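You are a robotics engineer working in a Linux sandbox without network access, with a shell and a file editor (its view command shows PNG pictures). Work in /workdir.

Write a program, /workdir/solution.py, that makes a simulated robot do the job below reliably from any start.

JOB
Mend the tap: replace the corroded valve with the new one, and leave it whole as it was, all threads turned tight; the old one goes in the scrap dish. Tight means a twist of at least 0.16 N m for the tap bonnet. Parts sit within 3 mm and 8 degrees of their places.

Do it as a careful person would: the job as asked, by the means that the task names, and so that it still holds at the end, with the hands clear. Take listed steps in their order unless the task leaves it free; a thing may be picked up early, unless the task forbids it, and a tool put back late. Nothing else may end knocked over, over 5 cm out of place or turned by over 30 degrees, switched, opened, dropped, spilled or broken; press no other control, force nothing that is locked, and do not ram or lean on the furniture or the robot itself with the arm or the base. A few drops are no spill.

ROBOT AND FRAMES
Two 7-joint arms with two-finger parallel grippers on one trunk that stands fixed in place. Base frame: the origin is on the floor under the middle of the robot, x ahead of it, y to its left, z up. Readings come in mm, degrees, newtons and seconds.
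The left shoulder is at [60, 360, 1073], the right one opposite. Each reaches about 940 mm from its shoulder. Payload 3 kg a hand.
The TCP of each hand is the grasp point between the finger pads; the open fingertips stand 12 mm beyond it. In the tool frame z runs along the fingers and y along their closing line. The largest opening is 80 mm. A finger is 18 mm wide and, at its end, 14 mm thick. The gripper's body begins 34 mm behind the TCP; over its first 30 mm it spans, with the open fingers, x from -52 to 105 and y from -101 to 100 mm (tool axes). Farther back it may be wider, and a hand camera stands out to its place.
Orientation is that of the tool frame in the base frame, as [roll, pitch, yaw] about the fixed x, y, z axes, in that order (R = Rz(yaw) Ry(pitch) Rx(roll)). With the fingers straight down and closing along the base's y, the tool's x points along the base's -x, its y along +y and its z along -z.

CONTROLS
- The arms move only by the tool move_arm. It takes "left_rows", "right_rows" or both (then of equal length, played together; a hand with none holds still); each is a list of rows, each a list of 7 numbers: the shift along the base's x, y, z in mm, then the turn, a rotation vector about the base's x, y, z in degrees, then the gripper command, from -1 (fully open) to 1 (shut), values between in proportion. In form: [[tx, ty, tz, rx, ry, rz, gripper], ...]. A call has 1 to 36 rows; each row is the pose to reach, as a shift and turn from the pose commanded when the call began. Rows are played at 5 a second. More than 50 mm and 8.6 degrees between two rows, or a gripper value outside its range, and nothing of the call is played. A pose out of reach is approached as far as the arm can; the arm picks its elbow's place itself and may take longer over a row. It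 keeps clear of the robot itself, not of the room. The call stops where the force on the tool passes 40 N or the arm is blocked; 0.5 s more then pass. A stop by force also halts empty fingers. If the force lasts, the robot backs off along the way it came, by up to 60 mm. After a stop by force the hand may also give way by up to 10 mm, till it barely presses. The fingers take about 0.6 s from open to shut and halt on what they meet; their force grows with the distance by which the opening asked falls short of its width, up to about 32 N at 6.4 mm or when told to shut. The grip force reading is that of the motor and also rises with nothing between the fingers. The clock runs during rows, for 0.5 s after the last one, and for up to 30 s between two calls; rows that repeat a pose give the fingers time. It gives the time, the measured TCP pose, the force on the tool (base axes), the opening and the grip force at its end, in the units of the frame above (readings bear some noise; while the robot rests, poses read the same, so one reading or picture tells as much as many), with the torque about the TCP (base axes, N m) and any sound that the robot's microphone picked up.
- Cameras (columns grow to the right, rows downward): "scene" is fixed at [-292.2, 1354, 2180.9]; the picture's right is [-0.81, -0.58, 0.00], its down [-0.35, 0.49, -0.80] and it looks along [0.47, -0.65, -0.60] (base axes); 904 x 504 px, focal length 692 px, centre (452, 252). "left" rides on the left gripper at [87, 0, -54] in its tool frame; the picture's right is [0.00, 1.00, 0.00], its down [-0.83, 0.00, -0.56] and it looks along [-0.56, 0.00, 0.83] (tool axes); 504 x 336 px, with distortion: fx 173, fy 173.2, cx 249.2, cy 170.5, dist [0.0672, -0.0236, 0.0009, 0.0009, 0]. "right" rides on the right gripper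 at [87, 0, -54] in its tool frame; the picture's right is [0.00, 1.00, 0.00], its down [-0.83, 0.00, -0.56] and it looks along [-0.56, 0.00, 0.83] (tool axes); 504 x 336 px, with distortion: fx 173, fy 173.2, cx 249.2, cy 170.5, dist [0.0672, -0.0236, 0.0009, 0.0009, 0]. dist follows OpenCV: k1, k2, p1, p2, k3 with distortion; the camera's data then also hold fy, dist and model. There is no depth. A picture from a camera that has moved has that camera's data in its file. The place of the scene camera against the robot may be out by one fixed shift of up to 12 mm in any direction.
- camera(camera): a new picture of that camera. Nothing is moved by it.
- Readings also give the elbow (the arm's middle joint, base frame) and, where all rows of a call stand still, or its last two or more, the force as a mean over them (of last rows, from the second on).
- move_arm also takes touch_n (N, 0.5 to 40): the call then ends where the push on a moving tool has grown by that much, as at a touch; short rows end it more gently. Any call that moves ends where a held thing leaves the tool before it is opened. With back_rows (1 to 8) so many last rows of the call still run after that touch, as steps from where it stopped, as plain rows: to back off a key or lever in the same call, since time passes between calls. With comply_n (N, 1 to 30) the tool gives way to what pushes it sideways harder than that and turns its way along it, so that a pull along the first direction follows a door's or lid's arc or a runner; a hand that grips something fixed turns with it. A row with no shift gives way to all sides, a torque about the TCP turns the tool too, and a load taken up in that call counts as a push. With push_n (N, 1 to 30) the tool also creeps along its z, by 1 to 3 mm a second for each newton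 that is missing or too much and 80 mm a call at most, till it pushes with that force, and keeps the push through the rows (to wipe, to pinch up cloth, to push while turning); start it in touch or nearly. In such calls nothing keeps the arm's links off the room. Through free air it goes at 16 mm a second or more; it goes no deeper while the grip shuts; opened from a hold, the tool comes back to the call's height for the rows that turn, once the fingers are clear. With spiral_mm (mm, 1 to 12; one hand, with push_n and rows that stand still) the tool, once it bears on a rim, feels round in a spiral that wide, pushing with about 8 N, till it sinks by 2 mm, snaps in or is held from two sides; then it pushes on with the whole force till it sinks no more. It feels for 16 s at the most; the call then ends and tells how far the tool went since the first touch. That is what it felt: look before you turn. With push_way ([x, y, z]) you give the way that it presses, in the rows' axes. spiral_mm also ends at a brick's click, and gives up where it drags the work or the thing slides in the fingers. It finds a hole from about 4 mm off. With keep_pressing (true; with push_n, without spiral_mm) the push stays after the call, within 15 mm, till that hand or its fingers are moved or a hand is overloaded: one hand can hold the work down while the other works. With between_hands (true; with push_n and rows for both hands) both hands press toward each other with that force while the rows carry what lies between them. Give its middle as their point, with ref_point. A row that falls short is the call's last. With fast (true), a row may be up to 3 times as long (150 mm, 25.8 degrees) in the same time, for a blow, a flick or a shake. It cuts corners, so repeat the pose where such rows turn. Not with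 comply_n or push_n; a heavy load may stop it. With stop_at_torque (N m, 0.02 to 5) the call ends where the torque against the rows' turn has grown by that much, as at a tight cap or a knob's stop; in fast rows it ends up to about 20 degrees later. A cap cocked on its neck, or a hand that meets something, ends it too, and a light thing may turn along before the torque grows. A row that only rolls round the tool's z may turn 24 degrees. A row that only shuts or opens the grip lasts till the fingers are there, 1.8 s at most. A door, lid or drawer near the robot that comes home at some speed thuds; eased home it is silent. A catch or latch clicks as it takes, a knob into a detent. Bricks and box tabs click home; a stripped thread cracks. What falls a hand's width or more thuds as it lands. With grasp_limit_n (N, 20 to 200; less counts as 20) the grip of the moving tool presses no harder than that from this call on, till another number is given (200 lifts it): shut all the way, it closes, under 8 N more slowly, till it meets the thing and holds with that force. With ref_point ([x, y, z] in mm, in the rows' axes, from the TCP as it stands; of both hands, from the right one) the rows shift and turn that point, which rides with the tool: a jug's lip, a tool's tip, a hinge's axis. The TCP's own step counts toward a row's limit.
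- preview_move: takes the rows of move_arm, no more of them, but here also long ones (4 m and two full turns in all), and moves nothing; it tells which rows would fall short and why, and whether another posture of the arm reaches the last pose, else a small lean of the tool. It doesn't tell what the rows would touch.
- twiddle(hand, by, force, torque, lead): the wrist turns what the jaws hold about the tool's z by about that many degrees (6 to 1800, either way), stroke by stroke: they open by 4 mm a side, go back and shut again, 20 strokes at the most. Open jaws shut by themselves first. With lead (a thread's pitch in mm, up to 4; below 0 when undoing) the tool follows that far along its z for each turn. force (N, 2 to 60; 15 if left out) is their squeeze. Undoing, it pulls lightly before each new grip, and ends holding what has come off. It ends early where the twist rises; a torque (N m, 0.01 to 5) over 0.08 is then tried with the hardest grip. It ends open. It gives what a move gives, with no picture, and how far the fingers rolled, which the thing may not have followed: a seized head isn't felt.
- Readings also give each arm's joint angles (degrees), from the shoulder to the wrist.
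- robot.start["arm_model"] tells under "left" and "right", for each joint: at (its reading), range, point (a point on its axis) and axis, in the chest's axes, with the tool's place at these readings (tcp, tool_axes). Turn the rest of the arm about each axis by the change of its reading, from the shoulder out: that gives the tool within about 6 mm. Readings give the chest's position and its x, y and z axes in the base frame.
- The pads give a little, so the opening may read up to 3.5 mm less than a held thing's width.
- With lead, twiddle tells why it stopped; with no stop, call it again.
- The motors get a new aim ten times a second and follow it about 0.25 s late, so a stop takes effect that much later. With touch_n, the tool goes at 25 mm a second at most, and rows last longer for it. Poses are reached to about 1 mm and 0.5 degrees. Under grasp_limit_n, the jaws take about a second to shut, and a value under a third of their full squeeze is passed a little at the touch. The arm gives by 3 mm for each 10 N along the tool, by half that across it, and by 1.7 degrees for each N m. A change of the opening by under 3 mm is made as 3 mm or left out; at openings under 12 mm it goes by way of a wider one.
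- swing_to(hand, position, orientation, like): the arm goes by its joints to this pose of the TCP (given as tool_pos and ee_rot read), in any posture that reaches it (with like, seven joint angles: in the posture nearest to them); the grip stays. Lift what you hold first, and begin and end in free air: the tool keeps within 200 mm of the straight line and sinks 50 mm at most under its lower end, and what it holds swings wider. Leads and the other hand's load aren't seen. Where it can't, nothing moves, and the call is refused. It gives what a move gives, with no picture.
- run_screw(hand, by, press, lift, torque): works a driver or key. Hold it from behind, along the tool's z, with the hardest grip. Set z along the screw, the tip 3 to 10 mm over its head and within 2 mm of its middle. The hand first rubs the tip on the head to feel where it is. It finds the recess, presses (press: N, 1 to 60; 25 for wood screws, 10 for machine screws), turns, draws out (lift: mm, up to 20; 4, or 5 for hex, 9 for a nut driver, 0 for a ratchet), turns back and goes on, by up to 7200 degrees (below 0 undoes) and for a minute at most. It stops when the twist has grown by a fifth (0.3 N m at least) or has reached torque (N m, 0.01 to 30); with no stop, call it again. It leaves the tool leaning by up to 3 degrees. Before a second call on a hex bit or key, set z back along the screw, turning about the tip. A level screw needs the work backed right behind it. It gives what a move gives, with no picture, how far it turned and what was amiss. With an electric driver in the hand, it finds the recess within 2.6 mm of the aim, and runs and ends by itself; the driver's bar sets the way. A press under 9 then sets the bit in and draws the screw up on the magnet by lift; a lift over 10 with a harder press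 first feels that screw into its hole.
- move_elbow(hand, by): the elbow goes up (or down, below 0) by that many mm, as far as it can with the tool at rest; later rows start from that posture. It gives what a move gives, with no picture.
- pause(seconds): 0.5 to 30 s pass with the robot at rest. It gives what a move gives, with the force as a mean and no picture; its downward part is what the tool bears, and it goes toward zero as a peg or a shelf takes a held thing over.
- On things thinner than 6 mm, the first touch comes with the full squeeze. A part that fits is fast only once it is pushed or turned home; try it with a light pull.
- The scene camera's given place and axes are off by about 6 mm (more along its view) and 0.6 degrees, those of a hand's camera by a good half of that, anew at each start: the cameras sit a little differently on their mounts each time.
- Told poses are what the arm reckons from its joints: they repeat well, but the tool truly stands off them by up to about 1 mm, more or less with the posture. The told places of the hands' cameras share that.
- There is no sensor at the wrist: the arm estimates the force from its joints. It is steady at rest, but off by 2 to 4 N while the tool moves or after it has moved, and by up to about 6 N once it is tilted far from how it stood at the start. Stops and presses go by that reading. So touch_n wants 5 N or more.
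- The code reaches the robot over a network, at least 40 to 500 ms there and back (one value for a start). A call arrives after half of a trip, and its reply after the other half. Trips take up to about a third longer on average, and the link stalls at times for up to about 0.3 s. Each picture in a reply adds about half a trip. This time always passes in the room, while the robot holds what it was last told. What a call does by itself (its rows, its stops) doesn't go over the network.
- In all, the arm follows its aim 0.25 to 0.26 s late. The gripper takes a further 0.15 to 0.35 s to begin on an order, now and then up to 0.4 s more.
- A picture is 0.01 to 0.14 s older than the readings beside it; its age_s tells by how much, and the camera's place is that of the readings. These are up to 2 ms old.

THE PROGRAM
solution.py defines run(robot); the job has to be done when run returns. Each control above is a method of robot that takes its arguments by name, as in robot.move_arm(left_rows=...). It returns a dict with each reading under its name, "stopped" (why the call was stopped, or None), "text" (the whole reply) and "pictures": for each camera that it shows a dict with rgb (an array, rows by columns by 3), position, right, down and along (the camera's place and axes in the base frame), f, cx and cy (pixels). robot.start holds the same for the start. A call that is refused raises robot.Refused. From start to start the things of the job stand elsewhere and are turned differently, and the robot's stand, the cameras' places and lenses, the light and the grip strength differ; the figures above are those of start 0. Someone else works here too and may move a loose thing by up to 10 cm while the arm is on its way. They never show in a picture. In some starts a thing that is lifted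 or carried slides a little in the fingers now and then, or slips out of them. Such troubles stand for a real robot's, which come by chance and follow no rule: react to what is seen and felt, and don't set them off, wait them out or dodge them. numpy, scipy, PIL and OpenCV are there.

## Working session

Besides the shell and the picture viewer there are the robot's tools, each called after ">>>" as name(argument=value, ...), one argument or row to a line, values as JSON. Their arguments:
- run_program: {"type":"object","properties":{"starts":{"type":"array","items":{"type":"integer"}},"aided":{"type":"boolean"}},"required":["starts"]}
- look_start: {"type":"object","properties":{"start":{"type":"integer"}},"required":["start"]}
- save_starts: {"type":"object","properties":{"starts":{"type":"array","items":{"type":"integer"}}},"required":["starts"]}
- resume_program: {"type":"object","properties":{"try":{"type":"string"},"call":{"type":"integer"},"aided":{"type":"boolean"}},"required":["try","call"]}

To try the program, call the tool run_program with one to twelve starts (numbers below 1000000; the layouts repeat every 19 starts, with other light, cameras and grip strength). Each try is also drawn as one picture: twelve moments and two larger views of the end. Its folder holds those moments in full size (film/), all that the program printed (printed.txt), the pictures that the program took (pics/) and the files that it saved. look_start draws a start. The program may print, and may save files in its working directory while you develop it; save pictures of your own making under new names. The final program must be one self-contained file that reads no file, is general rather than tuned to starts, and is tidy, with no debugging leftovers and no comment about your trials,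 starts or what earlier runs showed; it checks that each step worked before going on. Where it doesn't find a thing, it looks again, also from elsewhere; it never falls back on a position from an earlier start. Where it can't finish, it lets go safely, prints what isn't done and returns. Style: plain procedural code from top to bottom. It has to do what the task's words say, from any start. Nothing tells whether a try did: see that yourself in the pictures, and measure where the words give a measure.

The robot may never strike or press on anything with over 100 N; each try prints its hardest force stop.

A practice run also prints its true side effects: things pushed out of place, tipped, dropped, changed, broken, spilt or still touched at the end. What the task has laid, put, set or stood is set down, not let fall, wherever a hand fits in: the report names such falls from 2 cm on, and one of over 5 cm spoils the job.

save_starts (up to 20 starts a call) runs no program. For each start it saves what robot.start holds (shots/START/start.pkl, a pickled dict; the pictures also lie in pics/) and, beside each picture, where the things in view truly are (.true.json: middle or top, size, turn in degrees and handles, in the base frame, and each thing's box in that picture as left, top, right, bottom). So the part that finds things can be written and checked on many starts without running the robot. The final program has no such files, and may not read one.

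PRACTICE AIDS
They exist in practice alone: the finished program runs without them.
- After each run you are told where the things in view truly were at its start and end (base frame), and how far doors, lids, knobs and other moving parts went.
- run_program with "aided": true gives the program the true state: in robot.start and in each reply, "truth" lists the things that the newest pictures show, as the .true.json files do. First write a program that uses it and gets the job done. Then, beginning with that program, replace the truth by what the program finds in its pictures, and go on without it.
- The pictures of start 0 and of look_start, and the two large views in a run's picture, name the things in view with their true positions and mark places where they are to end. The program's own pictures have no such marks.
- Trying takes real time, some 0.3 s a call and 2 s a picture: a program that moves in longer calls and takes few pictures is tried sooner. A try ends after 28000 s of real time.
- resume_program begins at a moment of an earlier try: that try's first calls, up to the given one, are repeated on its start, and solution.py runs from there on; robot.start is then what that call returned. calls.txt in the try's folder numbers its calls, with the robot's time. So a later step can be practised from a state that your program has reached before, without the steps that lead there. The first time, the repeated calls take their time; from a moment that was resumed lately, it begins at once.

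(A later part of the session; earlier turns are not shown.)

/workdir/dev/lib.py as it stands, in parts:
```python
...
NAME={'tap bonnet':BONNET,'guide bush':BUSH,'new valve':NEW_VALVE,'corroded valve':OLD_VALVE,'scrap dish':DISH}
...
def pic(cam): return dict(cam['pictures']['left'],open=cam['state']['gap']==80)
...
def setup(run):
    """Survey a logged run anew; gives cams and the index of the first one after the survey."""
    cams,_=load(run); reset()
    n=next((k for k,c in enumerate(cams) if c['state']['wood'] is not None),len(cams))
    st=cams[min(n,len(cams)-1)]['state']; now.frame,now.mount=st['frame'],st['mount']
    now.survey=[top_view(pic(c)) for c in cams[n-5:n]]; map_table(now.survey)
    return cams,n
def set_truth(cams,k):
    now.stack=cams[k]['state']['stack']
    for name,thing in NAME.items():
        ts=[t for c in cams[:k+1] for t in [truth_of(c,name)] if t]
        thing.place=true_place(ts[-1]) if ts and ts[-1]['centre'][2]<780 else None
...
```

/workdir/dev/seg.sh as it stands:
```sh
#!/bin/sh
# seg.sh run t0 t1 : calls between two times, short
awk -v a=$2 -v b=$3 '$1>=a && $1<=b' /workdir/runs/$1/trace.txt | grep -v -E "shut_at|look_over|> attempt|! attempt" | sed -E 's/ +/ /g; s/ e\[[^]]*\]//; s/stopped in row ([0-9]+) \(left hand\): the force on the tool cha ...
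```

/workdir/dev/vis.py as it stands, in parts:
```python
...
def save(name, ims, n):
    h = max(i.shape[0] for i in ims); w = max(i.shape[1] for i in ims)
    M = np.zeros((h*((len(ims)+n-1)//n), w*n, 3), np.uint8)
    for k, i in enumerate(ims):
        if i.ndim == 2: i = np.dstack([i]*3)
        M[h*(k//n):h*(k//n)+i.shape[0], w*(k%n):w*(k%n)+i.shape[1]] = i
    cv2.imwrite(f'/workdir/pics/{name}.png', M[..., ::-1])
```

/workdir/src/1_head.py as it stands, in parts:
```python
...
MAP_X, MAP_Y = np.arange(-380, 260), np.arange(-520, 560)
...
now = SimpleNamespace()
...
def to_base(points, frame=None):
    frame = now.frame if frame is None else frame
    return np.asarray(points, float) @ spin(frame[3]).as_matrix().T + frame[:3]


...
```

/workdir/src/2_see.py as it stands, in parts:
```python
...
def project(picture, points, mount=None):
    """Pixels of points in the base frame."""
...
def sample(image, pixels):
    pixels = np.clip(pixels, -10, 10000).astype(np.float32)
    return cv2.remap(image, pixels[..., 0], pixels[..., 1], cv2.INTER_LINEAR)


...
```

>>> run_program(
  starts=[8,9,11,13,14,16,17,18,2,3,7,1],
  aided=true,
)

```text
start 8: the program ran to its end; ended at 999 s after 621 calls; force stops 4, the hardest at 41 N; side effects: none; picture: runs/027_start8/film.png
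truly, at the start (base frame, mm): new valve middle [671.0, 29.0, 762.0], turned -166.0 degrees; tap bonnet middle [730.0, 140.0, 842.0], turned -90.0 degrees; scrap top [715.0, -75.0, 744.0], turned -44.0 degrees; scrap dish middle [715.0, -75.0, 751.0], turned -44.0 degrees
truly, at the end (base frame, mm): new valve middle [730.0, 140.0, 820.0], turned -75.0 degrees; guide bush middle [731.0, 141.0, 820.0], turned -171.0 degrees; tap bonnet middle [730.0, 140.0, 842.0], turned -90.0 degrees; corroded valve middle [716.0, -74.0, 766.0], turned -73.0 degrees; scrap top [715.0, -75.0, 744.0], turned -44.0 degrees; tap leaflet middle [947.0, 8.0, 873.0], turned -91.0 degrees; scrap dish middle [715.0, -75.0, 751.0], turned -44.0 degrees; siphon leaflet middle [921.0, 490.0, 873.0], turned 90.0 degrees
Mishap: own drop of the bonnet.
Mishap: the hand did not get to its aim (stopped in row 7 (left hand): the force on the tool passed its limit at 40 N (the readings are from after the stop); the commanded pose is now the measured one).
Mishap: the hand did not get to its aim (stopped in row 7 (left hand): the force on the tool passed its limit at 41 N (the readings are from after the stop); the commanded pose is now the measured one).
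Mishap: the hand did not get to its aim (stopped in row 6 (left hand): the force on the tool passed its limit at 40 N (the readings are from after the stop); the commanded pose is now the measured one).
Mishap: own drop of the bonnet.
Mishap: the hand did not get to its aim (stopped in row 7 (left hand): the force on the tool passed its limit at 40 N (the readings are from after the stop); the commanded pose is now the measured one).
Mishap: own drop of the corroded valve.
Mishap: own drop of the new valve.
Mishap: own drop of the guide bush.
Mishap: own drop of the guide bush.
The tap is mended.

start 9: the program ran to its end; ended at 675 s after 523 calls; force stops 0; side effects: none; picture: runs/027_start9/film.png
truly, at the start (base frame, mm): new valve middle [600.0, 52.0, 762.0], turned -92.0 degrees; tap bonnet middle [730.0, 140.0, 842.0], turned -90.0 degrees; scrap top [658.0, -116.0, 744.0], turned 177.0 degrees; scrap dish middle [658.0, -116.0, 751.0], turned 177.0 degrees; tap leaflet middle [880.0, -36.0, 873.0], turned -90.0 degrees
truly, at the end (base frame, mm): new valve middle [778.0, 126.0, 747.0], turned -171.0 degrees; guide bush middle [629.0, 279.0, 749.0], turned -89.0 degrees; tap bonnet middle [689.0, 420.0, 772.0], turned -90.0 degrees; corroded valve middle [664.0, -119.0, 751.0], turned 145.0 degrees; scrap top [658.0, -118.0, 744.0], turned 176.0 degrees; tap leaflet middle [881.0, -36.0, 873.0], turned -90.0 degrees; scrap dish middle [658.0, -118.0, 751.0], turned 176.0 degrees; square iron post middle [1120.0, 65.0, 813.0], turned 90.0 degrees; tube stopper middle [1120.0, 17.0, 757.0], turned -90.0 degrees
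Mishap: own drop of the corroded valve.
Mishap: own drop of the corroded valve.
Mishap: own drop of the new valve.
Mishap: the hand cannot get at the new valve.
Mishap: the hand cannot get at the new valve.
Mishap: the hand cannot get at the new valve.
Mishap: the hand cannot get at the new valve.
Mishap: the hand cannot get at the new valve.
Mishap: the hand cannot get at the new valve.
Mishap: the hand cannot get at the new valve.
Mishap: the hand cannot get at the new valve.
Mishap: the hand cannot get at the new valve.
Stopped: too many mishaps. Not done: put in the new valve; put back the guide bush; put on the bonnet; screw the bonnet tight.

start 11: the program ran to its end; ended at 452 s after 288 calls; force stops 0; side effects: ct valve old was dropped, not set down; picture: runs/027_start11/film.png
truly, at the start (base frame, mm): new valve middle [661.0, -2.0, 762.0], turned 179.0 degrees; tap bonnet middle [730.0, 140.0, 842.0], turned -90.0 degrees; scrap top [760.0, -130.0, 744.0], turned -90.0 degrees; scrap dish middle [760.0, -130.0, 751.0], turned -90.0 degrees
truly, at the end (base frame, mm): new valve middle [661.0, -2.0, 762.0], turned 179.0 degrees; guide bush middle [650.0, 280.0, 751.0], turned -90.0 degrees; tap bonnet middle [710.0, 420.0, 772.0], turned -90.0 degrees; corroded valve middle [809.0, -61.0, 747.0], turned 54.0 degrees; scrap top [760.0, -130.0, 744.0], turned -90.0 degrees; tap leaflet middle [932.0, 42.0, 873.0], turned -89.0 degrees; scrap dish middle [760.0, -130.0, 751.0], turned -90.0 degrees
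Mishap: own drop of the guide bush.
Mishap: own drop of the guide bush.
Mishap: own drop of the guide bush.
Mishap: own drop of the corroded valve.
Stopped: the corroded valve is not to be found. Not done: put the corroded valve in the dish; put in the new valve; put back the guide bush; put on the bonnet; screw the bonnet tight.

start 13: the program ran to its end; ended at 550 s after 361 calls; force stops 4, the hardest at 46 N; side effects: ct valve old was dropped, not set down; picture: runs/027_start13/film.png
truly, at the start (base frame, mm): new valve middle [784.0, 18.0, 762.0], turned -134.0 degrees; tap bonnet middle [730.0, 140.0, 842.0], turned -90.0 degrees; scrap top [760.0, -130.0, 744.0], turned -90.0 degrees; scrap dish middle [760.0, -130.0, 751.0], turned -90.0 degrees; siphon leaflet middle [921.0, 490.0, 873.0], turned 90.0 degrees
truly, at the end (base frame, mm): new valve middle [784.0, 18.0, 762.0], turned -134.0 degrees; guide bush middle [629.0, -64.0, 749.0], turned -84.0 degrees; tap bonnet middle [709.0, 415.0, 772.0], turned -90.0 degrees; corroded valve middle [781.0, -118.0, 751.0], turned -149.0 degrees; scrap top [762.0, -130.0, 744.0], turned -91.0 degrees; tap leaflet middle [932.0, 25.0, 873.0], turned -91.0 degrees; scrap dish middle [762.0, -130.0, 751.0], turned -91.0 degrees
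Mishap: own drop of the bonnet.
Mishap: the hand did not get to its aim (stopped in row 5 (left hand): the force on the tool passed its limit at 40 N (the readings are from after the stop); the commanded pose is now the measured one).
Mishap: the hand did not get to its aim (stopped in row 6 (left hand): the force on the tool passed its limit at 46 N (the readings are from after the stop); the commanded pose is now the measured one).
Mishap: the hand did not get to its aim (stopped in row 1 (left hand): the force on the tool passed its limit at 40 N (the readings are from after the stop); the commanded pose is now the measured one).
Mishap: own drop of the bonnet.
Mishap: the hand did not get to its aim (stopped in row 7 (left hand): the force on the tool passed its limit at 41 N (the readings are from after the stop); the commanded pose is now the measured one).
Mishap: the jaws did not close on the guide bush.
Mishap: own drop of the guide bush.
Mishap: own drop of the guide bush.
Mishap: the jaws did not close on the guide bush.
Mishap: the jaws did not close on the guide bush.
Mishap: the jaws did not close on the guide bush.
Mishap: own drop of the corroded valve.
Stopped: the corroded valve is not to be found. Not done: put the corroded valve in the dish; put in the new valve; put back the guide bush; put on the bonnet; screw the bonnet tight.

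start 14: the program ran to its end; ended at 872 s after 597 calls; force stops 2, the hardest at 40 N; side effects: ct scrap was pushed out of place; ct valve old was dropped, not set down; picture: runs/027_start14/film.png
truly, at the start (base frame, mm): new valve middle [537.0, -85.0, 762.0], turned 64.0 degrees; tap bonnet middle [680.0, 90.0, 842.0], turned -90.0 degrees; scrap top [686.0, -96.0, 744.0], turned 148.0 degrees; scrap dish middle [686.0, -96.0, 751.0], turned 148.0 degrees; tap leaflet middle [881.0, -48.0, 873.0], turned -89.0 degrees
truly, at the end (base frame, mm): new valve middle [537.0, -85.0, 762.0], turned 64.0 degrees; guide bush middle [603.0, 231.0, 749.0], turned -63.0 degrees; tap bonnet middle [660.0, 373.0, 772.0], turned -89.0 degrees; corroded valve middle [597.0, -287.0, 747.0], turned -140.0 degrees; scrap top [551.0, -320.0, 744.0], turned 121.0 degrees; scrap dish middle [551.0, -320.0, 751.0], turned 121.0 degrees; tap leaflet middle [881.0, -48.0, 873.0], turned -89.0 degrees
Mishap: own drop of the bonnet.
Mishap: the hand did not get to its aim (stopped in row 6 (left hand): the force on the tool passed its limit at 40 N (the readings are from after the stop); the commanded pose is now the measured one).
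Mishap: the hand did not get to its aim (stopped in row 1 (left hand): the force on the tool passed its limit at 40 N (the readings are from after the stop); the commanded pose is now the measured one).
Mishap: own drop of the guide bush.
Mishap: own drop of the corroded valve.
Mishap: own drop of the corroded valve.
Mishap: the jaws did not close on the corroded valve.
Mishap: the corroded valve is not in the dish.
Mishap: the corroded valve is not in the dish.
Mishap: the corroded valve is not in the dish.
Mishap: the corroded valve is not in the dish.
Mishap: the corroded valve is not in the dish.
Stopped: row 1 steps farther than a row can; nothing moved. Not done: put the corroded valve in the dish; put in the new valve; put back the guide bush; put on the bonnet; screw the bonnet tight.

start 16: the program ran to its end; ended at 956 s after 572 calls; force stops 2, the hardest at 44 N; side effects: none; picture: runs/027_start16/film.png
truly, at the start (base frame, mm): new valve middle [644.0, 26.0, 762.0], turned 169.0 degrees; tap bonnet middle [730.0, 90.0, 842.0], turned -90.0 degrees; scrap top [600.0, -75.0, 744.0], turned 96.0 degrees; scrap dish middle [600.0, -75.0, 751.0], turned 96.0 degrees
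truly, at the end (base frame, mm): new valve middle [730.0, 90.0, 820.0], turned -164.0 degrees; guide bush middle [730.0, 89.0, 820.0], turned -90.0 degrees; tap bonnet middle [730.0, 90.0, 842.0], turned -90.0 degrees; corroded valve middle [601.0, -76.0, 766.0], turned -90.0 degrees; scrap top [600.0, -75.0, 744.0], turned 96.0 degrees; tap leaflet middle [911.0, -92.0, 873.0], turned -91.0 degrees; scrap dish middle [600.0, -75.0, 751.0], turned 96.0 degrees; siphon leaflet middle [921.0, 440.0, 873.0], turned 90.0 degrees; square iron post middle [1120.0, 15.0, 813.0], turned 90.0 degrees
Mishap: own drop of the bonnet.
Mishap: the hand did not get to its aim (stopped in row 6 (left hand): the force on the tool passed its limit at 44 N (the readings are from after the stop); the commanded pose is now the measured one).
Mishap: the hand did not get to its aim (stopped in row 1 (left hand): the force on the tool passed its limit at 40 N (the readings are from after the stop); the commanded pose is now the measured one).
Mishap: own drop of the guide bush.
Mishap: own drop of the corroded valve.
Mishap: own drop of the new valve.
Mishap: own drop of the guide bush.
Mishap: own drop of the guide bush.
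The tap is mended.

start 17: the program ran to its end; ended at 888 s after 507 calls; force stops 0; side effects: none; picture: runs/027_start17/film.png
truly, at the start (base frame, mm): new valve middle [802.0, 59.0, 762.0], turned 56.0 degrees; tap bonnet middle [730.0, 140.0, 842.0], turned -90.0 degrees; scrap top [664.0, -22.0, 744.0], turned 58.0 degrees; scrap dish middle [664.0, -22.0, 751.0], turned 58.0 degrees
truly, at the end (base frame, mm): new valve middle [730.0, 139.0, 820.0], turned 55.0 degrees; guide bush middle [730.0, 139.0, 820.0], turned -90.0 degrees; tap bonnet middle [730.0, 140.0, 842.0], turned -91.0 degrees; corroded valve middle [670.0, -24.0, 766.0], turned -119.0 degrees; scrap top [664.0, -22.0, 744.0], turned 58.0 degrees; tap leaflet middle [939.0, 12.0, 873.0], turned -91.0 degrees; scrap dish middle [664.0, -22.0, 751.0], turned 58.0 degrees; siphon leaflet middle [921.0, 490.0, 873.0], turned 90.0 degrees
Mishap: own drop of the bonnet.
Mishap: own drop of the bonnet.
Mishap: own drop of the corroded valve.
Mishap: own drop of the corroded valve.
Mishap: own drop of the new valve.
The tap is mended.

start 18: the program ran to its end; ended at 752 s after 502 calls; force stops 0; side effects: none; picture: runs/027_start18/film.png
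truly, at the start (base frame, mm): new valve middle [569.0, -143.0, 762.0], turned 129.0 degrees; tap bonnet middle [680.0, 90.0, 842.0], turned -90.0 degrees; scrap top [710.0, -180.0, 744.0], turned -90.0 degrees; scrap dish middle [710.0, -180.0, 751.0], turned -90.0 degrees; siphon leaflet middle [871.0, 440.0, 873.0], turned 90.0 degrees; tap leaflet middle [875.0, -79.0, 873.0], turned -90.0 degrees
truly, at the end (base frame, mm): new valve middle [680.0, 90.0, 820.0], turned 133.0 degrees; guide bush middle [680.0, 89.0, 820.0], turned -112.0 degrees; tap bonnet middle [680.0, 90.0, 842.0], turned -91.0 degrees; corroded valve middle [704.0, -180.0, 766.0], turned -90.0 degrees; scrap top [710.0, -180.0, 744.0], turned -90.0 degrees; tap leaflet middle [875.0, -79.0, 873.0], turned -90.0 degrees; scrap dish middle [710.0, -180.0, 751.0], turned -90.0 degrees; siphon leaflet middle [871.0, 440.0, 873.0], turned 90.0 degrees; square iron post middle [1070.0, 15.0, 813.0], turned 90.0 degrees
Mishap: own drop of the guide bush.
Mishap: the guide bush slipped out of the fingers.
Mishap: own drop of the guide bush.
Mishap: own drop of the guide bush.
Mishap: own drop of the new valve.
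Mishap: own drop of the bonnet.
The tap is mended.

start 2: the program ran to its end; ended at 1064 s after 814 calls; force stops 1, the hardest at 42 N; side effects: none; picture: runs/027_start2/film.png
truly, at the start (base frame, mm): new valve middle [546.0, 11.0, 762.0], turned 55.0 degrees; tap bonnet middle [680.0, 190.0, 842.0], turned -90.0 degrees; scrap top [710.0, -80.0, 744.0], turned -90.0 degrees; scrap dish middle [710.0, -80.0, 751.0], turned -90.0 degrees; tap leaflet middle [890.0, 82.0, 873.0], turned -93.0 degrees
truly, at the end (base frame, mm): new valve middle [558.0, 8.0, 762.0], turned 104.0 degrees; guide bush middle [599.0, 332.0, 749.0], turned 18.0 degrees; tap bonnet middle [657.0, 468.0, 772.0], turned -91.0 degrees; corroded valve middle [703.0, -83.0, 766.0], turned -83.0 degrees; scrap top [710.0, -80.0, 744.0], turned -90.0 degrees; scrap dish middle [710.0, -80.0, 751.0], turned -90.0 degrees; tap leaflet middle [890.0, 82.0, 873.0], turned -93.0 degrees
Mishap: own drop of the bonnet.
Mishap: the hand did not get to its aim (stopped in row 6 (left hand): the force on the tool passed its limit at 42 N (the readings are from after the stop); the commanded pose is now the measured one).
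Mishap: own drop of the bonnet.
Mishap: own drop of the guide bush.
Mishap: own drop of the corroded valve.
Mishap: own drop of the corroded valve.
Mishap: own drop of the new valve.
Mishap: the new valve did not go in.
Mishap: the new valve did not go in.
Mishap: the new valve did not go in.
Mishap: the new valve did not go in.
Mishap: the new valve did not go in.
Mishap: the new valve did not go in.
Mishap: the new valve did not go in.
Mishap: the new valve did not go in.
Mishap: the new valve did not go in.
Stopped: too many mishaps. Not done: put in the new valve; put back the guide bush; put on the bonnet; screw the bonnet tight.

start 3: the program ran to its end; ended at 280 s after 178 calls; force stops 8, the hardest at 51 N; side effects: none; picture: runs/027_start3/film.png
truly, at the start (base frame, mm): new valve middle [451.0, 114.0, 762.0], turned 153.0 degrees; tap bonnet middle [380.0, 90.0, 842.0], turned -90.0 degrees; scrap top [410.0, -180.0, 744.0], turned -90.0 degrees; tap leaflet middle [587.0, -23.0, 873.0], turned -87.0 degrees; siphon leaflet middle [571.0, 440.0, 873.0], turned 90.0 degrees; siphon flask middle [770.0, -160.0, 823.0], turned -90.0 degrees; scrap dish middle [410.0, -180.0, 751.0], turned -90.0 degrees; parts holder middle [770.0, -78.0, 768.0], turned 90.0 degrees; siphon foot middle [770.0, 190.0, 768.0], turned 90.0 degrees; ring arm middle [760.0, 424.0, 746.0], turned 90.0 degrees
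truly, at the end (base frame, mm): new valve middle [451.0, 114.0, 762.0], turned 153.0 degrees; tap bonnet middle [380.0, 90.0, 848.0], turned 38.0 degrees; scrap top [410.0, -180.0, 744.0], turned -90.0 degrees; tap leaflet middle [587.0, -23.0, 873.0], turned -87.0 degrees; scrap dish middle [410.0, -180.0, 751.0], turned -90.0 degrees; siphon leaflet middle [571.0, 440.0, 873.0], turned 90.0 degrees
Mishap: own drop of the bonnet.
Mishap: the hand did not get to its aim (stopped in row 7 (left hand): the force on the tool passed its limit at 41 N (the readings are from after the stop); the commanded pose is now the measured one).
Mishap: the hand did not get to its aim (stopped in row 6 (left hand): the force on the tool passed its limit at 51 N (the readings are from after the stop); the commanded pose is now the measured one).
Mishap: the hand did not get to its aim (stopped in row 7 (left hand): the force on the tool passed its limit at 43 N (the readings are from after the stop); the commanded pose is now the measured one).
Mishap: the hand did not get to its aim (stopped in row 1 (left hand): the force on the tool passed its limit at 40 N (the readings are from after the stop); the commanded pose is now the measured one).
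Mishap: the hand did not get to its aim (stopped in row 1 (left hand): the force on the tool passed its limit at 40 N (the readings are from after the stop); the commanded pose is now the measured one).
Mishap: the hand did not get to its aim (stopped in row 7 (left hand): the force on the tool passed its limit at 42 N (the readings are from after the stop); the commanded pose is now the measured one).
Mishap: the hand did not get to its aim (stopped in row 7 (left hand): the force on the tool passed its limit at 47 N (the readings are from after the stop); the commanded pose is now the measured one).
Mishap: the hand did not get to its aim (stopped in row 6 (left hand): the force on the tool passed its limit at 41 N (the readings are from after the stop); the commanded pose is now the measured one).
Mishap: the hand did not get to its aim (out of reach).
Stopped: too many mishaps. Not done: take off the bonnet; take out the guide bush; put the corroded valve in the dish; put in the new valve; put back the guide bush; put on the bonnet; screw the bonnet tight.

start 7: the program ran to its end; ended at 213 s after 134 calls; force stops 0; side effects: none; picture: runs/027_start7/film.png
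truly, at the start (base frame, mm): new valve middle [535.0, 99.0, 762.0], turned -25.0 degrees; tap bonnet middle [680.0, 140.0, 842.0], turned -90.0 degrees; scrap top [647.0, -111.0, 744.0], turned -171.0 degrees; scrap dish middle [647.0, -111.0, 751.0], turned -171.0 degrees
truly, at the end (base frame, mm): new valve middle [535.0, 99.0, 762.0], turned -25.0 degrees; guide bush middle [680.0, 140.0, 820.0], turned -90.0 degrees; tap bonnet middle [671.0, 203.0, 840.0], turned 14.0 degrees; corroded valve middle [680.0, 140.0, 820.0], turned -90.0 degrees; scrap top [647.0, -111.0, 744.0], turned -171.0 degrees; scrap dish middle [647.0, -111.0, 751.0], turned -171.0 degrees; tap leaflet middle [863.0, 10.0, 873.0], turned -91.0 degrees
Mishap: own drop of the bonnet.
Stopped: the bonnet is not to be found. Not done: take off the bonnet; take out the guide bush; put the corroded valve in the dish; put in the new valve; put back the guide bush; put on the bonnet; screw the bonnet tight.

start 1: the program ran to its end; ended at 338 s after 198 calls; force stops 3, the hardest at 46 N; side effects: none; picture: runs/027_start1/film.png
truly, at the start (base frame, mm): new valve middle [590.0, -20.0, 762.0], turned 103.0 degrees; tap bonnet middle [730.0, 140.0, 842.0], turned -90.0 degrees; scrap top [753.0, -70.0, 744.0], turned -88.0 degrees; scrap dish middle [753.0, -70.0, 751.0], turned -88.0 degrees
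truly, at the end (base frame, mm): new valve middle [590.0, -20.0, 762.0], turned 103.0 degrees; tap bonnet middle [730.0, 146.0, 839.0], turned 53.0 degrees; scrap top [753.0, -70.0, 744.0], turned -88.0 degrees; scrap dish middle [753.0, -70.0, 751.0], turned -88.0 degrees
Mishap: own drop of the bonnet.
Mishap: the hand did not get to its aim (stopped in row 7 (left hand): the force on the tool passed its limit at 46 N (the readings are from after the stop); the commanded pose is now the measured one).
Mishap: the hand did not get to its aim (out of reach).
Mishap: the hand did not get to its aim (stopped in row 1 (left hand): the force on the tool passed its limit at 40 N (the readings are from after the stop); the commanded pose is now the measured one).
Mishap: the hand did not get to its aim (stopped in row 7 (left hand): the force on the tool passed its limit at 42 N (the readings are from after the stop); the commanded pose is now the measured one).
Mishap: the hand did not get to its aim (out of reach).
Mishap: own drop of the bonnet.
Stopped: the bonnet is not to be found. Not done: take off the bonnet; take out the guide bush; put the corroded valve in the dish; put in the new valve; put back the guide bush; put on the bonnet; screw the bonnet tight.
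```

```bash
cd /workdir && cat > dev/seg2.sh <<'E'
#!/bin/sh
# seg2.sh run pattern before after [width]: calls round the first match, with forces
t=$(grep -m1 -E "$2" /workdir/runs/$1/trace.txt | awk '{print $1}')
awk -v t=$t -v a=$3 -v b=$4 '$1>=t-a && $1<=t+b' /workdir/runs/$1/trace.txt | grep -v -E "shut_at|look_over|> attempt|! attempt|< choose|> feel_top|> over_seat" | sed -E 's/ +/ /g; s/ e\[[^]]*\]//; s/stopped in row ([0-9]+) \(left hand\): the force on the tool changed.*/TOUCH/; s/stopped in row ([0-9]+) \(left hand\): the force on the tool passed.*/FORCE\1/; s/stopped in row ([0-9]+) \(left hand\): the torque.*/TQ/; s/stopped in row ([0-9]+) \(left hand\): the held.*/SLIP/; s/stops so far.*//; s/scrap dish \[[^;]*;?//; s/ \([0-9.]+s\)//' | cut -c1-${5:-120}
E
chmod +x dev/seg2.sh; dev/seg2.sh 027_start3 "DROP bonnet" 0 62 100 | grep -v "^ *[0-9.]* ! [ct]"
```

```text
 145.2 #86 [-0.5 -0.1 146.7 44.9 0.1] g11.8 F[-0.8 0.8 -2.5] T-0.06 
 145.2 DROP bonnet [0.0 0.0 146.3 45.0 0.0]
 146.4 #87 [-0.3 0.2 171.6 44.9 0.1] g27.9 F[-0.1 -0.5 0.6] T-0.01 
 146.4 ! set_down Mishap('own drop of the bonnet')
 146.4 ! put_aside Mishap('own drop of the bonnet')
 146.4 > draw_back 30
 147.6 #88 [-0.3 0.2 171.5 44.9 0.1] g49.9 F[0.0 -0.5 0.5] T-0.03 
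 148.4 #89 [-0.2 0.2 201.2 45.0 0.1] g49.9 F[-1.0 -1.4 -0.6] T0.13 
 148.4 > clear_away bonnet
 148.4 > take_from_tap bonnet
 149.6 #90 [-0.3 -0.1 201.6 -0.2 0.0] g49.9 F[-1.0 -0.2 0.0] T-0.06 
 150.4 #91 [-0.9 -0.1 169.1 0.2 0.1] g49.9 F[-2.8 0.4 1.3] T0.06 
 152.0 #92 [-0.8 -0.0 168.9 0.2 -0.0] g0.0 F[-1.6 0.8 0.7] T0.04 
 154.5 #93 [-0.2 -0.0 152.0 0.2 -0.0] e g0.0 F[-0.9 0.5 0.5] T0.11 TOUCH
 155.3 #94 [-0.4 0.1 160.1 0.2 0.1] g0.0 F[-0.9 0.6 -0.4] T-0.05 
 155.3 < feel_top = 140.00
 155.3 < over_seat = 0.00
 155.3 > undo_thread 133.00
 155.3 > grip bonnet (0 0 133.00 -135 0) 12
 156.7 #95 [-0.4 0.2 160.0 0.2 -0.0] g70.4 F[-1.0 0.6 -0.4] T-0.05 
 157.5 #96 [-0.5 0.1 167.6 0.2 0.0] g70.4 F[-0.7 1.0 0.1] T0.01 
 159.7 #97 [-0.5 -0.1 167.9 -135.3 0.2] g70.4 F[-1.0 2.3 0.0] T0.05 
 162.0 #98 [0.0 -0.2 132.6 -134.8 0.2] g70.4 F[-1.9 0.0 -0.2] T0.18 
 162.8 #99 [0.0 -0.3 132.7 -134.8 0.2] g70.4 F[-1.9 0.0 -0.2] T0.18 
 164.2 #100 [-0.3 -0.1 134.1 -134.8 0.2] g11.8 F[-2.8 1.0 2.9] T0.18 
 166.2 #101 [-5.8 -26.5 136.3 -51.8 0.7] e g0.0 F[-2.0 -0.8 -0.3] T0.10 FORCE7
 166.2 ! undo_thread Mishap('the hand did not get to its aim (FORCE7
 166.2 > draw_back 30
 167.4 #102 [-1.9 -21.9 135.4 -52.0 0.7] g22.0 F[-1.8 0.8 -1.2] T0.09 
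 168.2 #103 [-2.0 -21.7 165.4 -52.0 0.8] g22.0 F[-1.4 0.5 -0.5] T0.01 
 168.2 > clear_away bonnet
 168.2 > take_from_tap bonnet
 169.0 #104 [-2.1 -21.6 168.4 -52.0 0.7] g22.0 F[-1.7 0.7 0.1] T0.00 
 171.0 #105 [4.1 5.0 168.1 -0.0 0.2] g22.0 F[-0.1 0.9 0.0] T0.13 
 172.2 #106 [3.8 5.2 168.1 -0.0 0.2] g0.0 F[-0.7 1.2 1.0] T0.16 
 174.7 #107 [3.7 4.9 152.1 -0.0 0.1] e g0.0 F[-1.5 0.4 1.0] T0.24 TOUCH
 175.5 #108 [4.0 4.8 159.9 -0.1 0.2] g0.0 F[-1.7 1.0 -1.0] T0.04 
 175.5 < feel_top = 140.10
 175.5 < over_seat = 0.10
 175.5 > undo_thread 133.10
 175.5 > grip bonnet (0 0 133.10 -135 0) 12
 176.9 #109 [4.0 4.8 159.8 -0.1 0.2] g69.8 F[-1.7 1.0 -0.9] T0.05 
 177.7 #110 [3.6 4.8 167.9 -0.1 0.2] g69.8 F[-0.8 0.9 -1.1] T0.12 
 179.9 #111 [3.4 4.8 167.8 -135.7 0.2] g69.8 F[-2.0 0.7 -0.6] T0.14 
 182.3 #112 [3.6 4.8 132.8 -135.2 0.2] g69.8 F[-1.2 1.5 0.2] T0.13 
 183.1 #113 [3.6 4.7 132.9 -135.2 0.2] g69.8 F[-1.2 1.5 0.2] T0.13 
 184.5 #114 [4.4 4.7 133.4 -135.2 0.2] g12.1 F[1.3 -0.2 0.7] T0.10 
 186.6 #115 [-4.7 16.6 131.7 -49.2 -0.6] e g0.0 F[-6.2 1.1 2.4] T0.12 FORCE6
 186.6 ! undo_thread Mishap('the hand did not get to its aim (FORCE6
 186.6 > draw_back 30
 187.9 #116 [-4.9 16.7 131.8 -49.5 -0.8] g22.0 F[-0.5 0.4 -0.6] T0.12 
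 188.7 #117 [-5.2 17.0 161.9 -49.6 -0.7] g22.0 F[-1.1 0.1 -0.1] T0.02 
 188.7 > clear_away bonnet
 188.7 > take_from_tap bonnet
 189.4 #118 [-4.5 16.6 168.6 -49.6 -0.8] g22.0 F[-1.5 0.4 -0.6] T0.02 
 191.4 #119 [0.6 0.1 168.6 -0.0 -0.3] g22.0 F[0.0 0.3 -0.8] T0.03 
 192.6 #120 [0.4 -0.2 168.8 -0.1 -0.4] g0.0 F[-0.1 0.4 -0.4] T0.02 
 195.1 #121 [0.4 -0.5 152.0 -0.1 -0.4] e g0.0 F[-1.2 0.6 -1.1] T0.22 TOUCH
 195.8 #122 [0.1 -0.4 160.1 -0.1 -0.4] g0.0 F[-0.1 0.0 0.8] T0.08 
 195.8 < feel_top = 140.00
 195.8 < over_seat = 0.00
 195.8 > undo_thread 133.00
 195.8 > grip bonnet (0 0 133.00 -135 0) 12
 197.4 #123 [0.0 -0.3 160.0 -0.1 -0.4] g69.8 F[0.1 -0.1 1.2] T0.07 
 198.2 #124 [-0.2 0.1 167.8 -0.2 -0.4] g69.8 F[-0.1 0.7 -0.4] T0.15 
 200.4 #125 [-0.4 0.5 167.3 -135.7 -0.1] g69.8 F[-0.7 0.6 -0.9] T0.10 
 202.8 #126 [0.5 -0.2 133.0 -135.2 -0.1] g69.8 F[-0.6 1.7 0.4] T0.17 
 203.6 #127 [0.4 -0.2 133.0 -135.2 -0.1] g69.8 F[-0.7 1.7 0.4] T0.16 
 205.0 #128 [0.1 0.3 133.1 -135.3 -0.1] g12.4 F[-1.5 2.0 0.4] T0.10 
```

```bash
cd /workdir && dev/seg2.sh 026_start8 "passed its limit" 4 8 100 | grep -v "^ *[0-9.]* ! "; echo;  dev/seg2.sh 027_start2 "passed its limit" 4 42 100 | grep -v "^ *[0-9.]* [!<>] "; sed -n '98,103p' runs/027_start3/calls.txt | cut -c1-200; ls runs/027_start3/film | head -20
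```

```text
 165.3 #92 [0.1 -0.2 133.4 44.9 0.1] g69.7 F[0.8 0.5 -0.1] T0.19 
 167.0 #93 [-0.1 -0.0 134.1 44.9 0.1] g11.9 F[0.1 0.6 2.4] T-0.03 
 167.0 < take_from_tap = True
 167.0 > put_aside 
 167.0 < free_spot bonnet = [-20.0 280.0]
 167.0 > set_down (-20.00 280.00 57.00 -90 0.00)
 168.8 #96 [-0.6 -0.6 139.7 45.0 -0.1] e g11.6 F[5.4 -1.4 -3.3] T0.12 FORCE2
 168.8 > draw_back 30
 169.9 #97 [-1.6 -0.2 170.8 45.0 -0.2] g11.6 F[-0.3 -0.5 -1.1] T0.02 
 169.9 > clear_away bonnet 45
 169.9 > put_aside 
 169.9 < free_spot bonnet = [-20.0 280.0]
 169.9 > set_down (-20.00 280.00 57.00 -90 0.00)
 171.3 #100 [-1.4 -0.4 180.6 45.0 -0.1] g11.6 F[0.5 0.2 -0.6] T-0.36 
 175.4 #101 [-21.5 279.1 181.0 -89.8 -0.2] g11.6 F[0.6 0.8 -2.4] T-0.05 

 156.7 #94 [-0.1 0.0 132.7 -134.8 -0.1] g70.1 F[0.2 -1.2 1.7] T-0.02 
 158.4 #95 [0.2 -0.0 134.0 -134.8 -0.1] g11.8 F[0.1 -1.8 3.7] T-0.06 
 160.2 #96 [-2.9 -17.5 134.6 -65.7 0.3] e g0.0 F[2.3 -4.8 1.1] T-0.05 FORCE6
 161.4 #97 [-4.9 -19.6 133.8 -66.3 0.5] g22.0 F[1.4 -1.0 -0.6] T-0.27 
 162.2 #98 [-4.7 -19.7 164.5 -66.3 0.5] g22.0 F[1.0 -0.5 -0.5] T-0.06 
 163.0 #99 [-4.9 -19.4 168.6 -66.3 0.5] g22.0 F[1.3 -2.8 -1.5] T-0.10 
 165.4 #100 [-2.5 -1.6 168.7 -0.7 0.1] g22.0 F[0.9 -2.0 0.1] T-0.15 
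 166.6 #101 [-2.6 -1.6 168.7 -0.8 0.1] g0.0 F[1.0 -2.0 0.1] T-0.15 
 168.9 #102 [-2.3 -1.8 152.0 -0.8 0.1] e g0.0 F[1.1 -2.2 2.7] T-0.27 TOUCH
 169.7 #103 [-2.8 -1.6 159.5 -0.8 0.1] g0.0 F[1.0 -1.0 -1.4] T-0.05 
 171.2 #104 [-2.7 -1.7 159.6 -0.8 0.1] g70.1 F[1.1 -0.9 -1.3] T-0.05 
 172.0 #105 [-2.6 -1.5 168.0 -0.8 0.1] g70.1 F[-0.5 -1.5 -1.0] T0.03 
 174.2 #106 [-2.5 -1.5 167.6 -136.0 0.1] g70.1 F[-0.7 -2.2 0.0] T-0.06 
 176.5 #107 [-2.7 -2.2 132.9 -135.5 0.2] g70.1 F[0.7 -3.2 1.3] T-0.08 
 177.3 #108 [-2.6 -2.1 133.1 -135.5 0.2] g70.1 F[0.7 -3.1 1.1] T-0.09 
 178.6 #109 [-2.2 -2.3 134.0 -135.6 0.1] g11.8 F[-0.7 -2.9 3.3] T-0.03 
 181.0 #110 [1.6 0.9 134.7 26.7 1.1] g11.8 F[8.7 0.6 2.4] T-0.20 
 181.7 #111 [0.7 1.6 134.5 45.1 0.8] g11.8 F[6.8 2.3 1.6] T-0.08 
 183.5 #112 [0.7 1.6 134.4 45.1 0.8] g70.2 F[0.5 -3.0 -0.4] T-0.03 
 186.0 #113 [-2.5 -2.2 132.5 -118.0 -0.1] g70.2 F[0.0 -1.7 0.4] T-0.22 
 186.9 #114 [-2.3 -1.7 132.8 -135.9 -0.2] g70.2 F[0.7 -1.9 0.1] T-0.09 
 188.5 #115 [-2.2 -2.1 134.1 -135.9 -0.1] g11.9 F[0.0 -1.5 2.2] T-0.18 
 190.8 #116 [0.6 0.8 134.6 26.8 1.1] g11.8 F[9.4 1.5 -1.0] T-0.12 
 191.6 #117 [0.5 1.2 134.5 44.9 0.7] g11.8 F[7.3 2.3 2.4] T-0.03 
 192.9 #118 [-1.7 -2.3 140.9 44.4 0.0] g11.8 F[-0.4 -1.0 -2.5] T0.04 
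 192.9 DROP bonnet [0.0 0.0 141.0 45.0 0.0]
 195.3 #121 [-2.6 -2.1 157.5 44.3 0.0] g27.8 F[0.3 -2.3 -2.7] T0.03 
 196.4 #122 [-2.6 -2.0 157.5 44.3 0.0] g49.8 F[0.3 -2.5 -2.5] T0.02 
 197.3 #123 [-2.4 -2.3 187.8 44.3 0.0] g49.8 F[1.4 -0.5 0.1] T-0.07 
 198.5 #124 [-2.6 -2.1 187.3 -0.8 0.1] g49.8 F[0.1 -1.7 0.5] T-0.16 
 199.3 #125 [-2.3 -2.2 169.6 -0.4 0.1] g49.8 F[0.5 -0.4 0.2] T0.00 
 201.0 #126 [-2.3 -2.2 169.1 -0.7 0.1] g0.0 F[0.0 -0.5 0.2] T-0.01 
98 162.0 s move_arm
99 162.8 s move_arm
100 164.2 s move_arm
101 166.2 s move_arm
102 167.4 s move_arm
103 168.2 s move_arm
00_0s.png
01_19s.png
02_42s.png
03_62s.png
04_80s.png
05_99s.png
06_123s.png
07_146s.png
08_172s.png
09_203s.png
10_251s.png
11_280s.png
```

```bash
cd /workdir && cat > solution.py <<'E'
import numpy as np
def run(robot):
    def mv(tag,rows,**k):
        r=robot.move_arm(left_rows=rows,**k)
        print(tag,np.round(r['left_tool_pos'],1),np.round(r['left_ee_rot'],1),'g',r['left_finger_gap'],'F',r['left_wrist_force'],'T',r['left_torque'],(r['stopped'] or '')[:70], [l for l in r['text'].split('\n') if 'sound' in l or 'hear' in l])
        return r
    mv('rest',[[0,0,0,0,0,0,1]])
    for k in range(4): mv('ccw',[[0,0,0,0,0,2*j,1] for j in (1,2,3)])
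    mv('back',[[0,0,0,0,0,-8*j,1] for j in (1,2,3)])
    for k in range(3): mv('cw',[[0,0,0,0,0,-2*j,1] for j in (1,2,3)])
    mv('back',[[0,0,0,0,0,6*j,1] for j in (1,2,3)])
    for k in range(7): mv('up',[[0,0,j,0,0,0,1] for j in (1,2)])
E
```

```text
(no output)
```

>>> resume_program(
  try="027_start3",
  call=100,
  aided=true,
)

```text
start 3: the program ran to its end; ended at 183 s after 17 calls; force stops 0; side effects: ct bonnet is still touched; picture: runs/028_start3/film.png
truly, at the start (base frame, mm): new valve middle [451.0, 114.0, 762.0], turned 153.0 degrees; tap bonnet middle [380.0, 90.0, 842.0], turned -90.0 degrees; scrap top [410.0, -180.0, 744.0], turned -90.0 degrees; tap leaflet middle [587.0, -23.0, 873.0], turned -87.0 degrees; siphon leaflet middle [571.0, 440.0, 873.0], turned 90.0 degrees; siphon flask middle [770.0, -160.0, 823.0], turned -90.0 degrees; scrap dish middle [410.0, -180.0, 751.0], turned -90.0 degrees; parts holder middle [770.0, -78.0, 768.0], turned 90.0 degrees; siphon foot middle [770.0, 190.0, 768.0], turned 90.0 degrees; ring arm middle [760.0, 424.0, 746.0], turned 90.0 degrees
truly, at the end (base frame, mm): new valve middle [451.0, 114.0, 762.0], turned 153.0 degrees; guide bush middle [380.0, 90.0, 820.0], turned -90.0 degrees; tap bonnet middle [380.0, 90.0, 861.0], turned 45.0 degrees; scrap top [410.0, -180.0, 744.0], turned -90.0 degrees; tap leaflet middle [587.0, -23.0, 873.0], turned -87.0 degrees; scrap dish middle [410.0, -180.0, 751.0], turned -90.0 degrees; siphon leaflet middle [571.0, 440.0, 873.0], turned 90.0 degrees; siphon foot middle [770.0, 190.0, 768.0], turned 90.0 degrees
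rest [379.8  89.8 874.4] [-180.     0.2   45.1] g 11.8 F [-2.8, 1.1, 3.0] T [0.05, -0.05, 0.19]  []
ccw [379.7  89.7 874.4] [-180.     0.2   49.5] g 12.4 F [-2.8, 1.2, 2.3] T [0.01, -0.25, -0.45]  []
ccw [379.8  89.8 874.4] [1.799e+02 1.000e-01 5.550e+01] g 14.3 F [-0.9, 0.7, 2.9] T [0.05, -0.04, -0.59]  []
ccw [379.6  89.6 874.3] [179.9   0.   61.5] g 16.4 F [-0.9, 2.2, 3.8] T [-0.15, -0.04, -0.66]  []
ccw [379.6  89.6 874.2] [ 1.799e+02 -1.000e-01  6.700e+01] g 18.9 F [-0.9, 1.5, 3.3] T [0.09, -0.06, -0.66]  []
back [380.2  90.3 874.2] [-180.     0.    44.7] g 12.1 F [-1.3, 0.4, 3.9] T [0.04, -0.06, 0.1]  []
cw [380.3  90.3 874.2] [180.    0.   38.8] g 11.8 F [-2.7, 1.5, 2.2] T [-0.08, -0.17, 0.12]  []
cw [380.3  90.2 874.2] [180.    0.   32.9] g 11.8 F [-0.7, 0.8, 2.8] T [-0.09, 0.1, 0.16]  []
cw [380.3  90.2 874.1] [-180.     0.    27.1] g 11.8 F [-1.5, 0.5, 3.3] T [0.09, -0.04, 0.14]  []
back [380.4  90.2 874. ] [-180.     0.    44.9] g 11.8 F [-0.5, 0.4, 3.0] T [-0.08, 0.1, 0.01]  []
up [380.3  90.4 874.4] [-180.     0.    44.8] g 11.8 F [-1.2, 1.2, -0.4] T [-0.14, -0.03, -0.01]  []
up [380.3  89.9 876.5] [-180.     0.    44.8] g 11.8 F [-0.7, 0.3, -2.0] T [-0.08, -0.01, -0.02]  []
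up [380.7  90.2 878.4] [-180.     0.    44.8] g 11.8 F [-0.9, 2.5, -1.6] T [-0.29, -0.01, -0.09]  []
up [380.3  90.1 880.5] [-180.     0.    44.8] g 11.8 F [-1.0, 1.5, -1.0] T [-0.2, -0.09, 0.01]  []
up [380.5  90.1 882.4] [-180.     0.    44.8] g 11.8 F [-0.3, 0.6, -1.4] T [-0.14, -0.02, 0.05]  []
up [380.4  90.3 885.2] [-180.     0.    44.8] g 11.8 F [-0.8, 1.2, -2.3] T [-0.16, -0.05, 0.07]  []
up [380.3  90.4 887. ] [-180.     0.    44.8] g 11.8 F [-0.8, 0.8, -2.1] T [-0.13, -0.05, 0.11]  []
```

```bash
cd /workdir && python dev/ev.py 027_start14 "corroded valve" "DROP corroded" | head -64; python dev/ev.py 027_start14 "scrap dish" "DROP corroded" | grep TRUE; tail -22 runs/027_start14/trace.txt | cut -c1-130 | head -14
```

```text
335 < shut_at = 8.7
335 ch  (17 6.50)
335 > set_down (1.7 -184.6 41.8 -30.0 10.0)
335 DROP  [0.0 0.0 95.1 0.0 0.0]
337 ! set_down Mishap('own drop of the corroded valve')
345 CAM10 TRUE [0.2 -1.0 79.9] y-90 t0
350 < locate = [5.6 -186.1 11.0 148.5 0.0]
359 touch 1.6 1.6 114.2 0.5 0.4
360 < over_seat = 0.2
360 > grip  (0 0 95.2 0 0) 8
367 < shut_at = 8.7
367 ch  (17 6.50)
367 > set_down (1.9 -183.9 41.8 -30.0 10.0)
370 DROP  [0.9 -84.6 135.2 -13.8 4.6]
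371 ! set_down Mishap('own drop of the corroded valve')
378 CAM12 TRUE [32.0 -137.0 6.9] y-123 t97
383 < locate = [5.0 -186.5 11.0 148.2 0.0]
413 < locate = [3.0 -95.3 59.9 13.5 161.6]
413 > pick_up 
413 ch  (320 2.96)
424 < shut_at = 0.5
424 ! pick_up Mishap('the jaws did not close on the corroded valve')
438 < locate = [5.4 -185.6 11.0 148.3 0.0]
451 < locate = [32.0 -137.7 7.0 330.5 97.0]
451 > pick_up 
451 ch  (38 -28.23)
461 touch 41.0 -140.2 18.2 -29.0 20.4
468 < shut_at = 12.7
470 ch  (234 3.75)
470 > set_down (4.1 -184.1 23.7 -30.0 20.0)
479 touch 5.5 -183.1 19.4 -30.0 20.4
488 CAM21 TRUE [-2.1 -176.0 6.9] y-126 t97
493 < locate = [-24.9 -222.9 11.0 150.4 0.0]
503 < locate = [-2.6 -176.4 7.0 327.5 97.0]
503 ! scrap_old_valve Mishap('the corroded valve is not in the dish')
515 < locate = [-24.9 -222.0 11.0 151.1 0.0]
525 < locate = [-2.8 -175.3 7.0 328.4 97.0]
525 > pick_up 
525 ch  (38 -15.20)
535 touch 5.7 -178.5 17.9 -31.5 20.6
541 < shut_at = 12.9
543 ch  (316 6.62)
543 > set_down (-28.0 -217.4 26.2 15.0 0.0)
551 touch -26.7 -215.5 17.3 15.5 0.2
559 CAM29 TRUE [-40.1 -216.9 6.9] y-79 t97
563 < locate = [-22.3 -265.7 11.0 17.6 0.0]
573 < locate = [-40.9 -216.2 7.0 10.5 97.0]
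573 ! scrap_old_valve Mishap('the corroded valve is not in the dish')
584 < locate = [-21.4 -265.4 11.0 197.3 0.0]
594 < locate = [-40.8 -216.6 7.0 12.8 97.0]
594 > pick_up 
594 ch  (32 -21.36)
604 touch -28.4 -212.8 16.0 13.2 0.4
610 < shut_at = 12.9
612 ch  (269 6.59)
612 > set_down (-28.2 -269.0 25.7 -30.0 10.0)
620 touch -26.8 -267.4 18.8 -29.6 10.5
629 CAM37 TRUE [-35.2 -259.9 6.9] y-124 t97
633 < locate = [-55.4 -308.7 11.0 152.7 0.0]
643 < locate = [-35.4 -260.0 7.0 328.5 97.0]
643 ! scrap_old_valve Mishap('the corroded valve is not in the dish')
654 < locate = [-55.5 -308.2 11.0 151.6 0.0]
665 < locate = [-35.6 -260.4 7.0 329.6 97.0]
665 > pick_up 
345 CAM10 TRUE [5.9 -186.0 10.9] y147 t0
488 CAM21 TRUE [-25.1 -223.0 10.9] y150 t0
559 CAM29 TRUE [-21.2 -265.0 10.9] y-163 t0
629 CAM37 TRUE [-55.2 -307.9 10.9] y151 t0
699 CAM45 TRUE [-50.3 -350.9 10.9] y-163 t0
767 CAM53 TRUE [-95.3 -375.9 10.9] y120 t0
863 CAM68 TRUE [-129.4 -409.8 10.9] y120 t0
 859.5     #586 [-85.8 -387.5 149.9 -59.7 20.4] e[0.6 1.5 -0.1] g80.0 F[-0.3 0.8 2.4] T-0.11  stops so far: 2, the hardest at 40 N
 862.2     #587 [-133.6 -381.3 149.4 15.2 20.4] e[0.5 2.3 -0.6] g80.0 F[-0.5 -0.8 1.3] T-0.05  stops so far: 2, the hardest at 40 
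 863.3     #588 [-133.7 -381.7 149.8 15.0 20.3] e[0.4 1.9 -0.2] g80.0 F[-1.2 -1.6 1.3] T-0.06  stops so far: 2, the hardest at 40 
 863.3     #589 CAM68 new valve [-143.1 -174.8 21.9] y63 t0; guide bush [-76.6 141.1 8.9] y-63 t0; tap bonnet [-19.4 283.0 31.9] y
 863.3    < look_over  = view (0.1s)
 863.3    < find scrap dish (view) False = (0.67 [-136.9 -399.1 11.0 208.4 0.0]) (0.1s)
 863.3    > look_over [-95.4 -373.3] 190 -90
 863.3     < choose list160 arr 80 = (1 131.65) (0.0s)
 864.8     #591 [-133.2 -381.1 188.8 14.9 20.3] e[0.9 2.5 -1.2] g80.0 F[-0.8 -0.8 1.9] T0.07  stops so far: 2, the hardest at 40 N
 868.3     #592 [-95.0 -370.6 190.1 -89.9 20.7] e[0.4 2.7 0.1] g80.0 F[0.0 0.0 3.2] T-0.15  stops so far: 2, the hardest at 40 N
 869.4     #593 [-94.8 -370.4 190.2 -89.7 20.7] e[0.6 2.9 0.2] g80.0 F[0.0 0.2 3.3] T-0.15  stops so far: 2, the hardest at 40 N
 869.4     #594 CAM69 new valve [-143.1 -174.8 21.9] y63 t0; tap bonnet [-19.4 283.0 31.9] y-89 t0; corroded valve [-83.3 -376.9 6
 869.4    < look_over  = view (0.1s)
 869.4    < find scrap dish (view) False = (0.57 [-121.9 -378.6 11.0 45.9 0.0]) (0.1s)
```

```bash
cd /workdir && tail -9 runs/027_start14/trace.txt | cut -c1-150 | head -7; grep -n -B6 -m1 Refused runs/027_start14/trace.txt | cut -c1-200; echo; python dev/ev.py 027_start13 "guide bush" "> clear_away guide" 330 | head -50; python dev/ev.py 027_start13 "corroded valve" "DROP corr" | head; dev/seg.sh 027_start13 440 560 150 | grep -E "< find corr" | head -12
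```

```text
 869.4    < find scrap dish (view) False = (0.57 [-121.9 -378.6 11.0 45.9 0.0]) (0.1s)
 869.4    > look_over [-95.4 -373.3] 190 0
 869.4     < choose list160 arr 80 = (1 131.65) (0.0s)
 869.4    ! look_over Refused('row 1 steps farther than a row can; nothing moved')
 869.4   ! locate Refused('row 1 steps farther than a row can; nothing moved')
 869.4  ! scrap_old_valve Refused('row 1 steps farther than a row can; nothing moved')
 869.4 ! attempt Refused('row 1 steps farther than a row can; nothing moved')
1116- 869.4     #593 [-94.8 -370.4 190.2 -89.7 20.7] e[0.6 2.9 0.2] g80.0 F[0.0 0.2 3.3] T-0.15  stops so far: 2, the hardest at 40 N
1117- 869.4     #594 CAM69 new valve [-143.1 -174.8 21.9] y63 t0; tap bonnet [-19.4 283.0 31.9] y-89 t0; corroded valve [-83.3 -376.9 6.9] y-140 t97; scrap dish [-129.4 -409.8 10.9] y120 t0
1118- 869.4    < look_over  = view (0.1s)
1119- 869.4    < find scrap dish (view) False = (0.57 [-121.9 -378.6 11.0 45.9 0.0]) (0.1s)
1120- 869.4    > look_over [-95.4 -373.3] 190 0
1121- 869.4     < choose list160 arr 80 = (1 131.65) (0.0s)
1122: 869.4    ! look_over Refused('row 1 steps farther than a row can; nothing moved')

321 touch -0.6 -4.0 114.0 -0.6 0.3
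322 < over_seat = 12.0
322 > grip  (0 0 104.5 0 0) 24
329 < shut_at = 8.3
329 ! grip Mishap('the jaws did not close on the guide bush')
475 DROP  [8.2 -193.1 134.7 0.0 14.3]
476 ! set_down Mishap('own drop of the corroded valve')
482 CAM7 TRUE [51.4 -257.7 10.7] y-148 t97
487 < locate = [33.0 -270.2 11.0 89.7 0.0]
548 ! locate Stuck('the corroded valve is not to be found')
 504.6 < find corroded valve (view) True = (0 None)
 509.4 < find corroded valve (view) True = (0 None)
 512.6 < find corroded valve (view) True = (0 None)
 516.0 < find corroded valve (view) True = (0 None)
 519.5 < find corroded valve (view) True = (0 None)
 524.4 < find corroded valve (view) True = (0.93 [27.4 -105.2 102.5 266.9 126.5])
 531.2 < find corroded valve (view) True = (0 None)
 534.7 < find corroded valve (view) True = (0 None)
 539.0 < find corroded valve (view) True = (0 None)
 544.3 < find corroded valve (view) True = (0 None)
 548.5 < find corroded valve (view) True = (0 None)
```

```bash
cd /workdir/dev && python - <<'E'
from lib import *
ims=[]
for run,k,name in (('027_start13',7,'corroded valve'),('027_start11',None,'corroded valve'),('027_start9',None,'new valve')):
    cams,n=setup(run); k=k or len(cams)-3
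    set_truth(cams,len(cams)-1); t=NAME[name].place
    print(run,t.round(),'wall',now.wall[np.array([-300,-260,-200,-100,-50,0,50,100,200])+520])
    p=pic(cams[n-2]); x,y,z=np.broadcast_arrays(MAP_X[:,None],MAP_Y,0); rgb=sample(p['rgb'],project(p,to_base(np.stack([x,y,z],-1)))).copy()
    for j in range(len(MAP_Y)): rgb[min(now.wall[j]+380,639),j]=(255,0,0)
    cv2.drawContours(rgb,cv2.findContours(now.table.astype(np.uint8),0,1)[0],-1,(0,0,255),1)
    cv2.circle(rgb,(int(t[1]+520),int(t[0]+380)),8,(255,255,0),1)
    ims.append(rgb[280:560,150:750]); ims.append(cv2.resize(pic(cams[k])['rgb'][:235],(600,280)))
save('a',ims,2)
E
```

```text
027_start13 [  51. -258.   11. -149.   97.] wall [ 40  40  40 111 111 111 111 111  97]
027_start11 [  79. -200.    7.   54.   97.] wall [ 40  40  40 109 109 109 109 109  97]
027_start9 [  48.  -14.    7. -171.   98.] wall [57 57 57 57 97 97 97 97 97]
```

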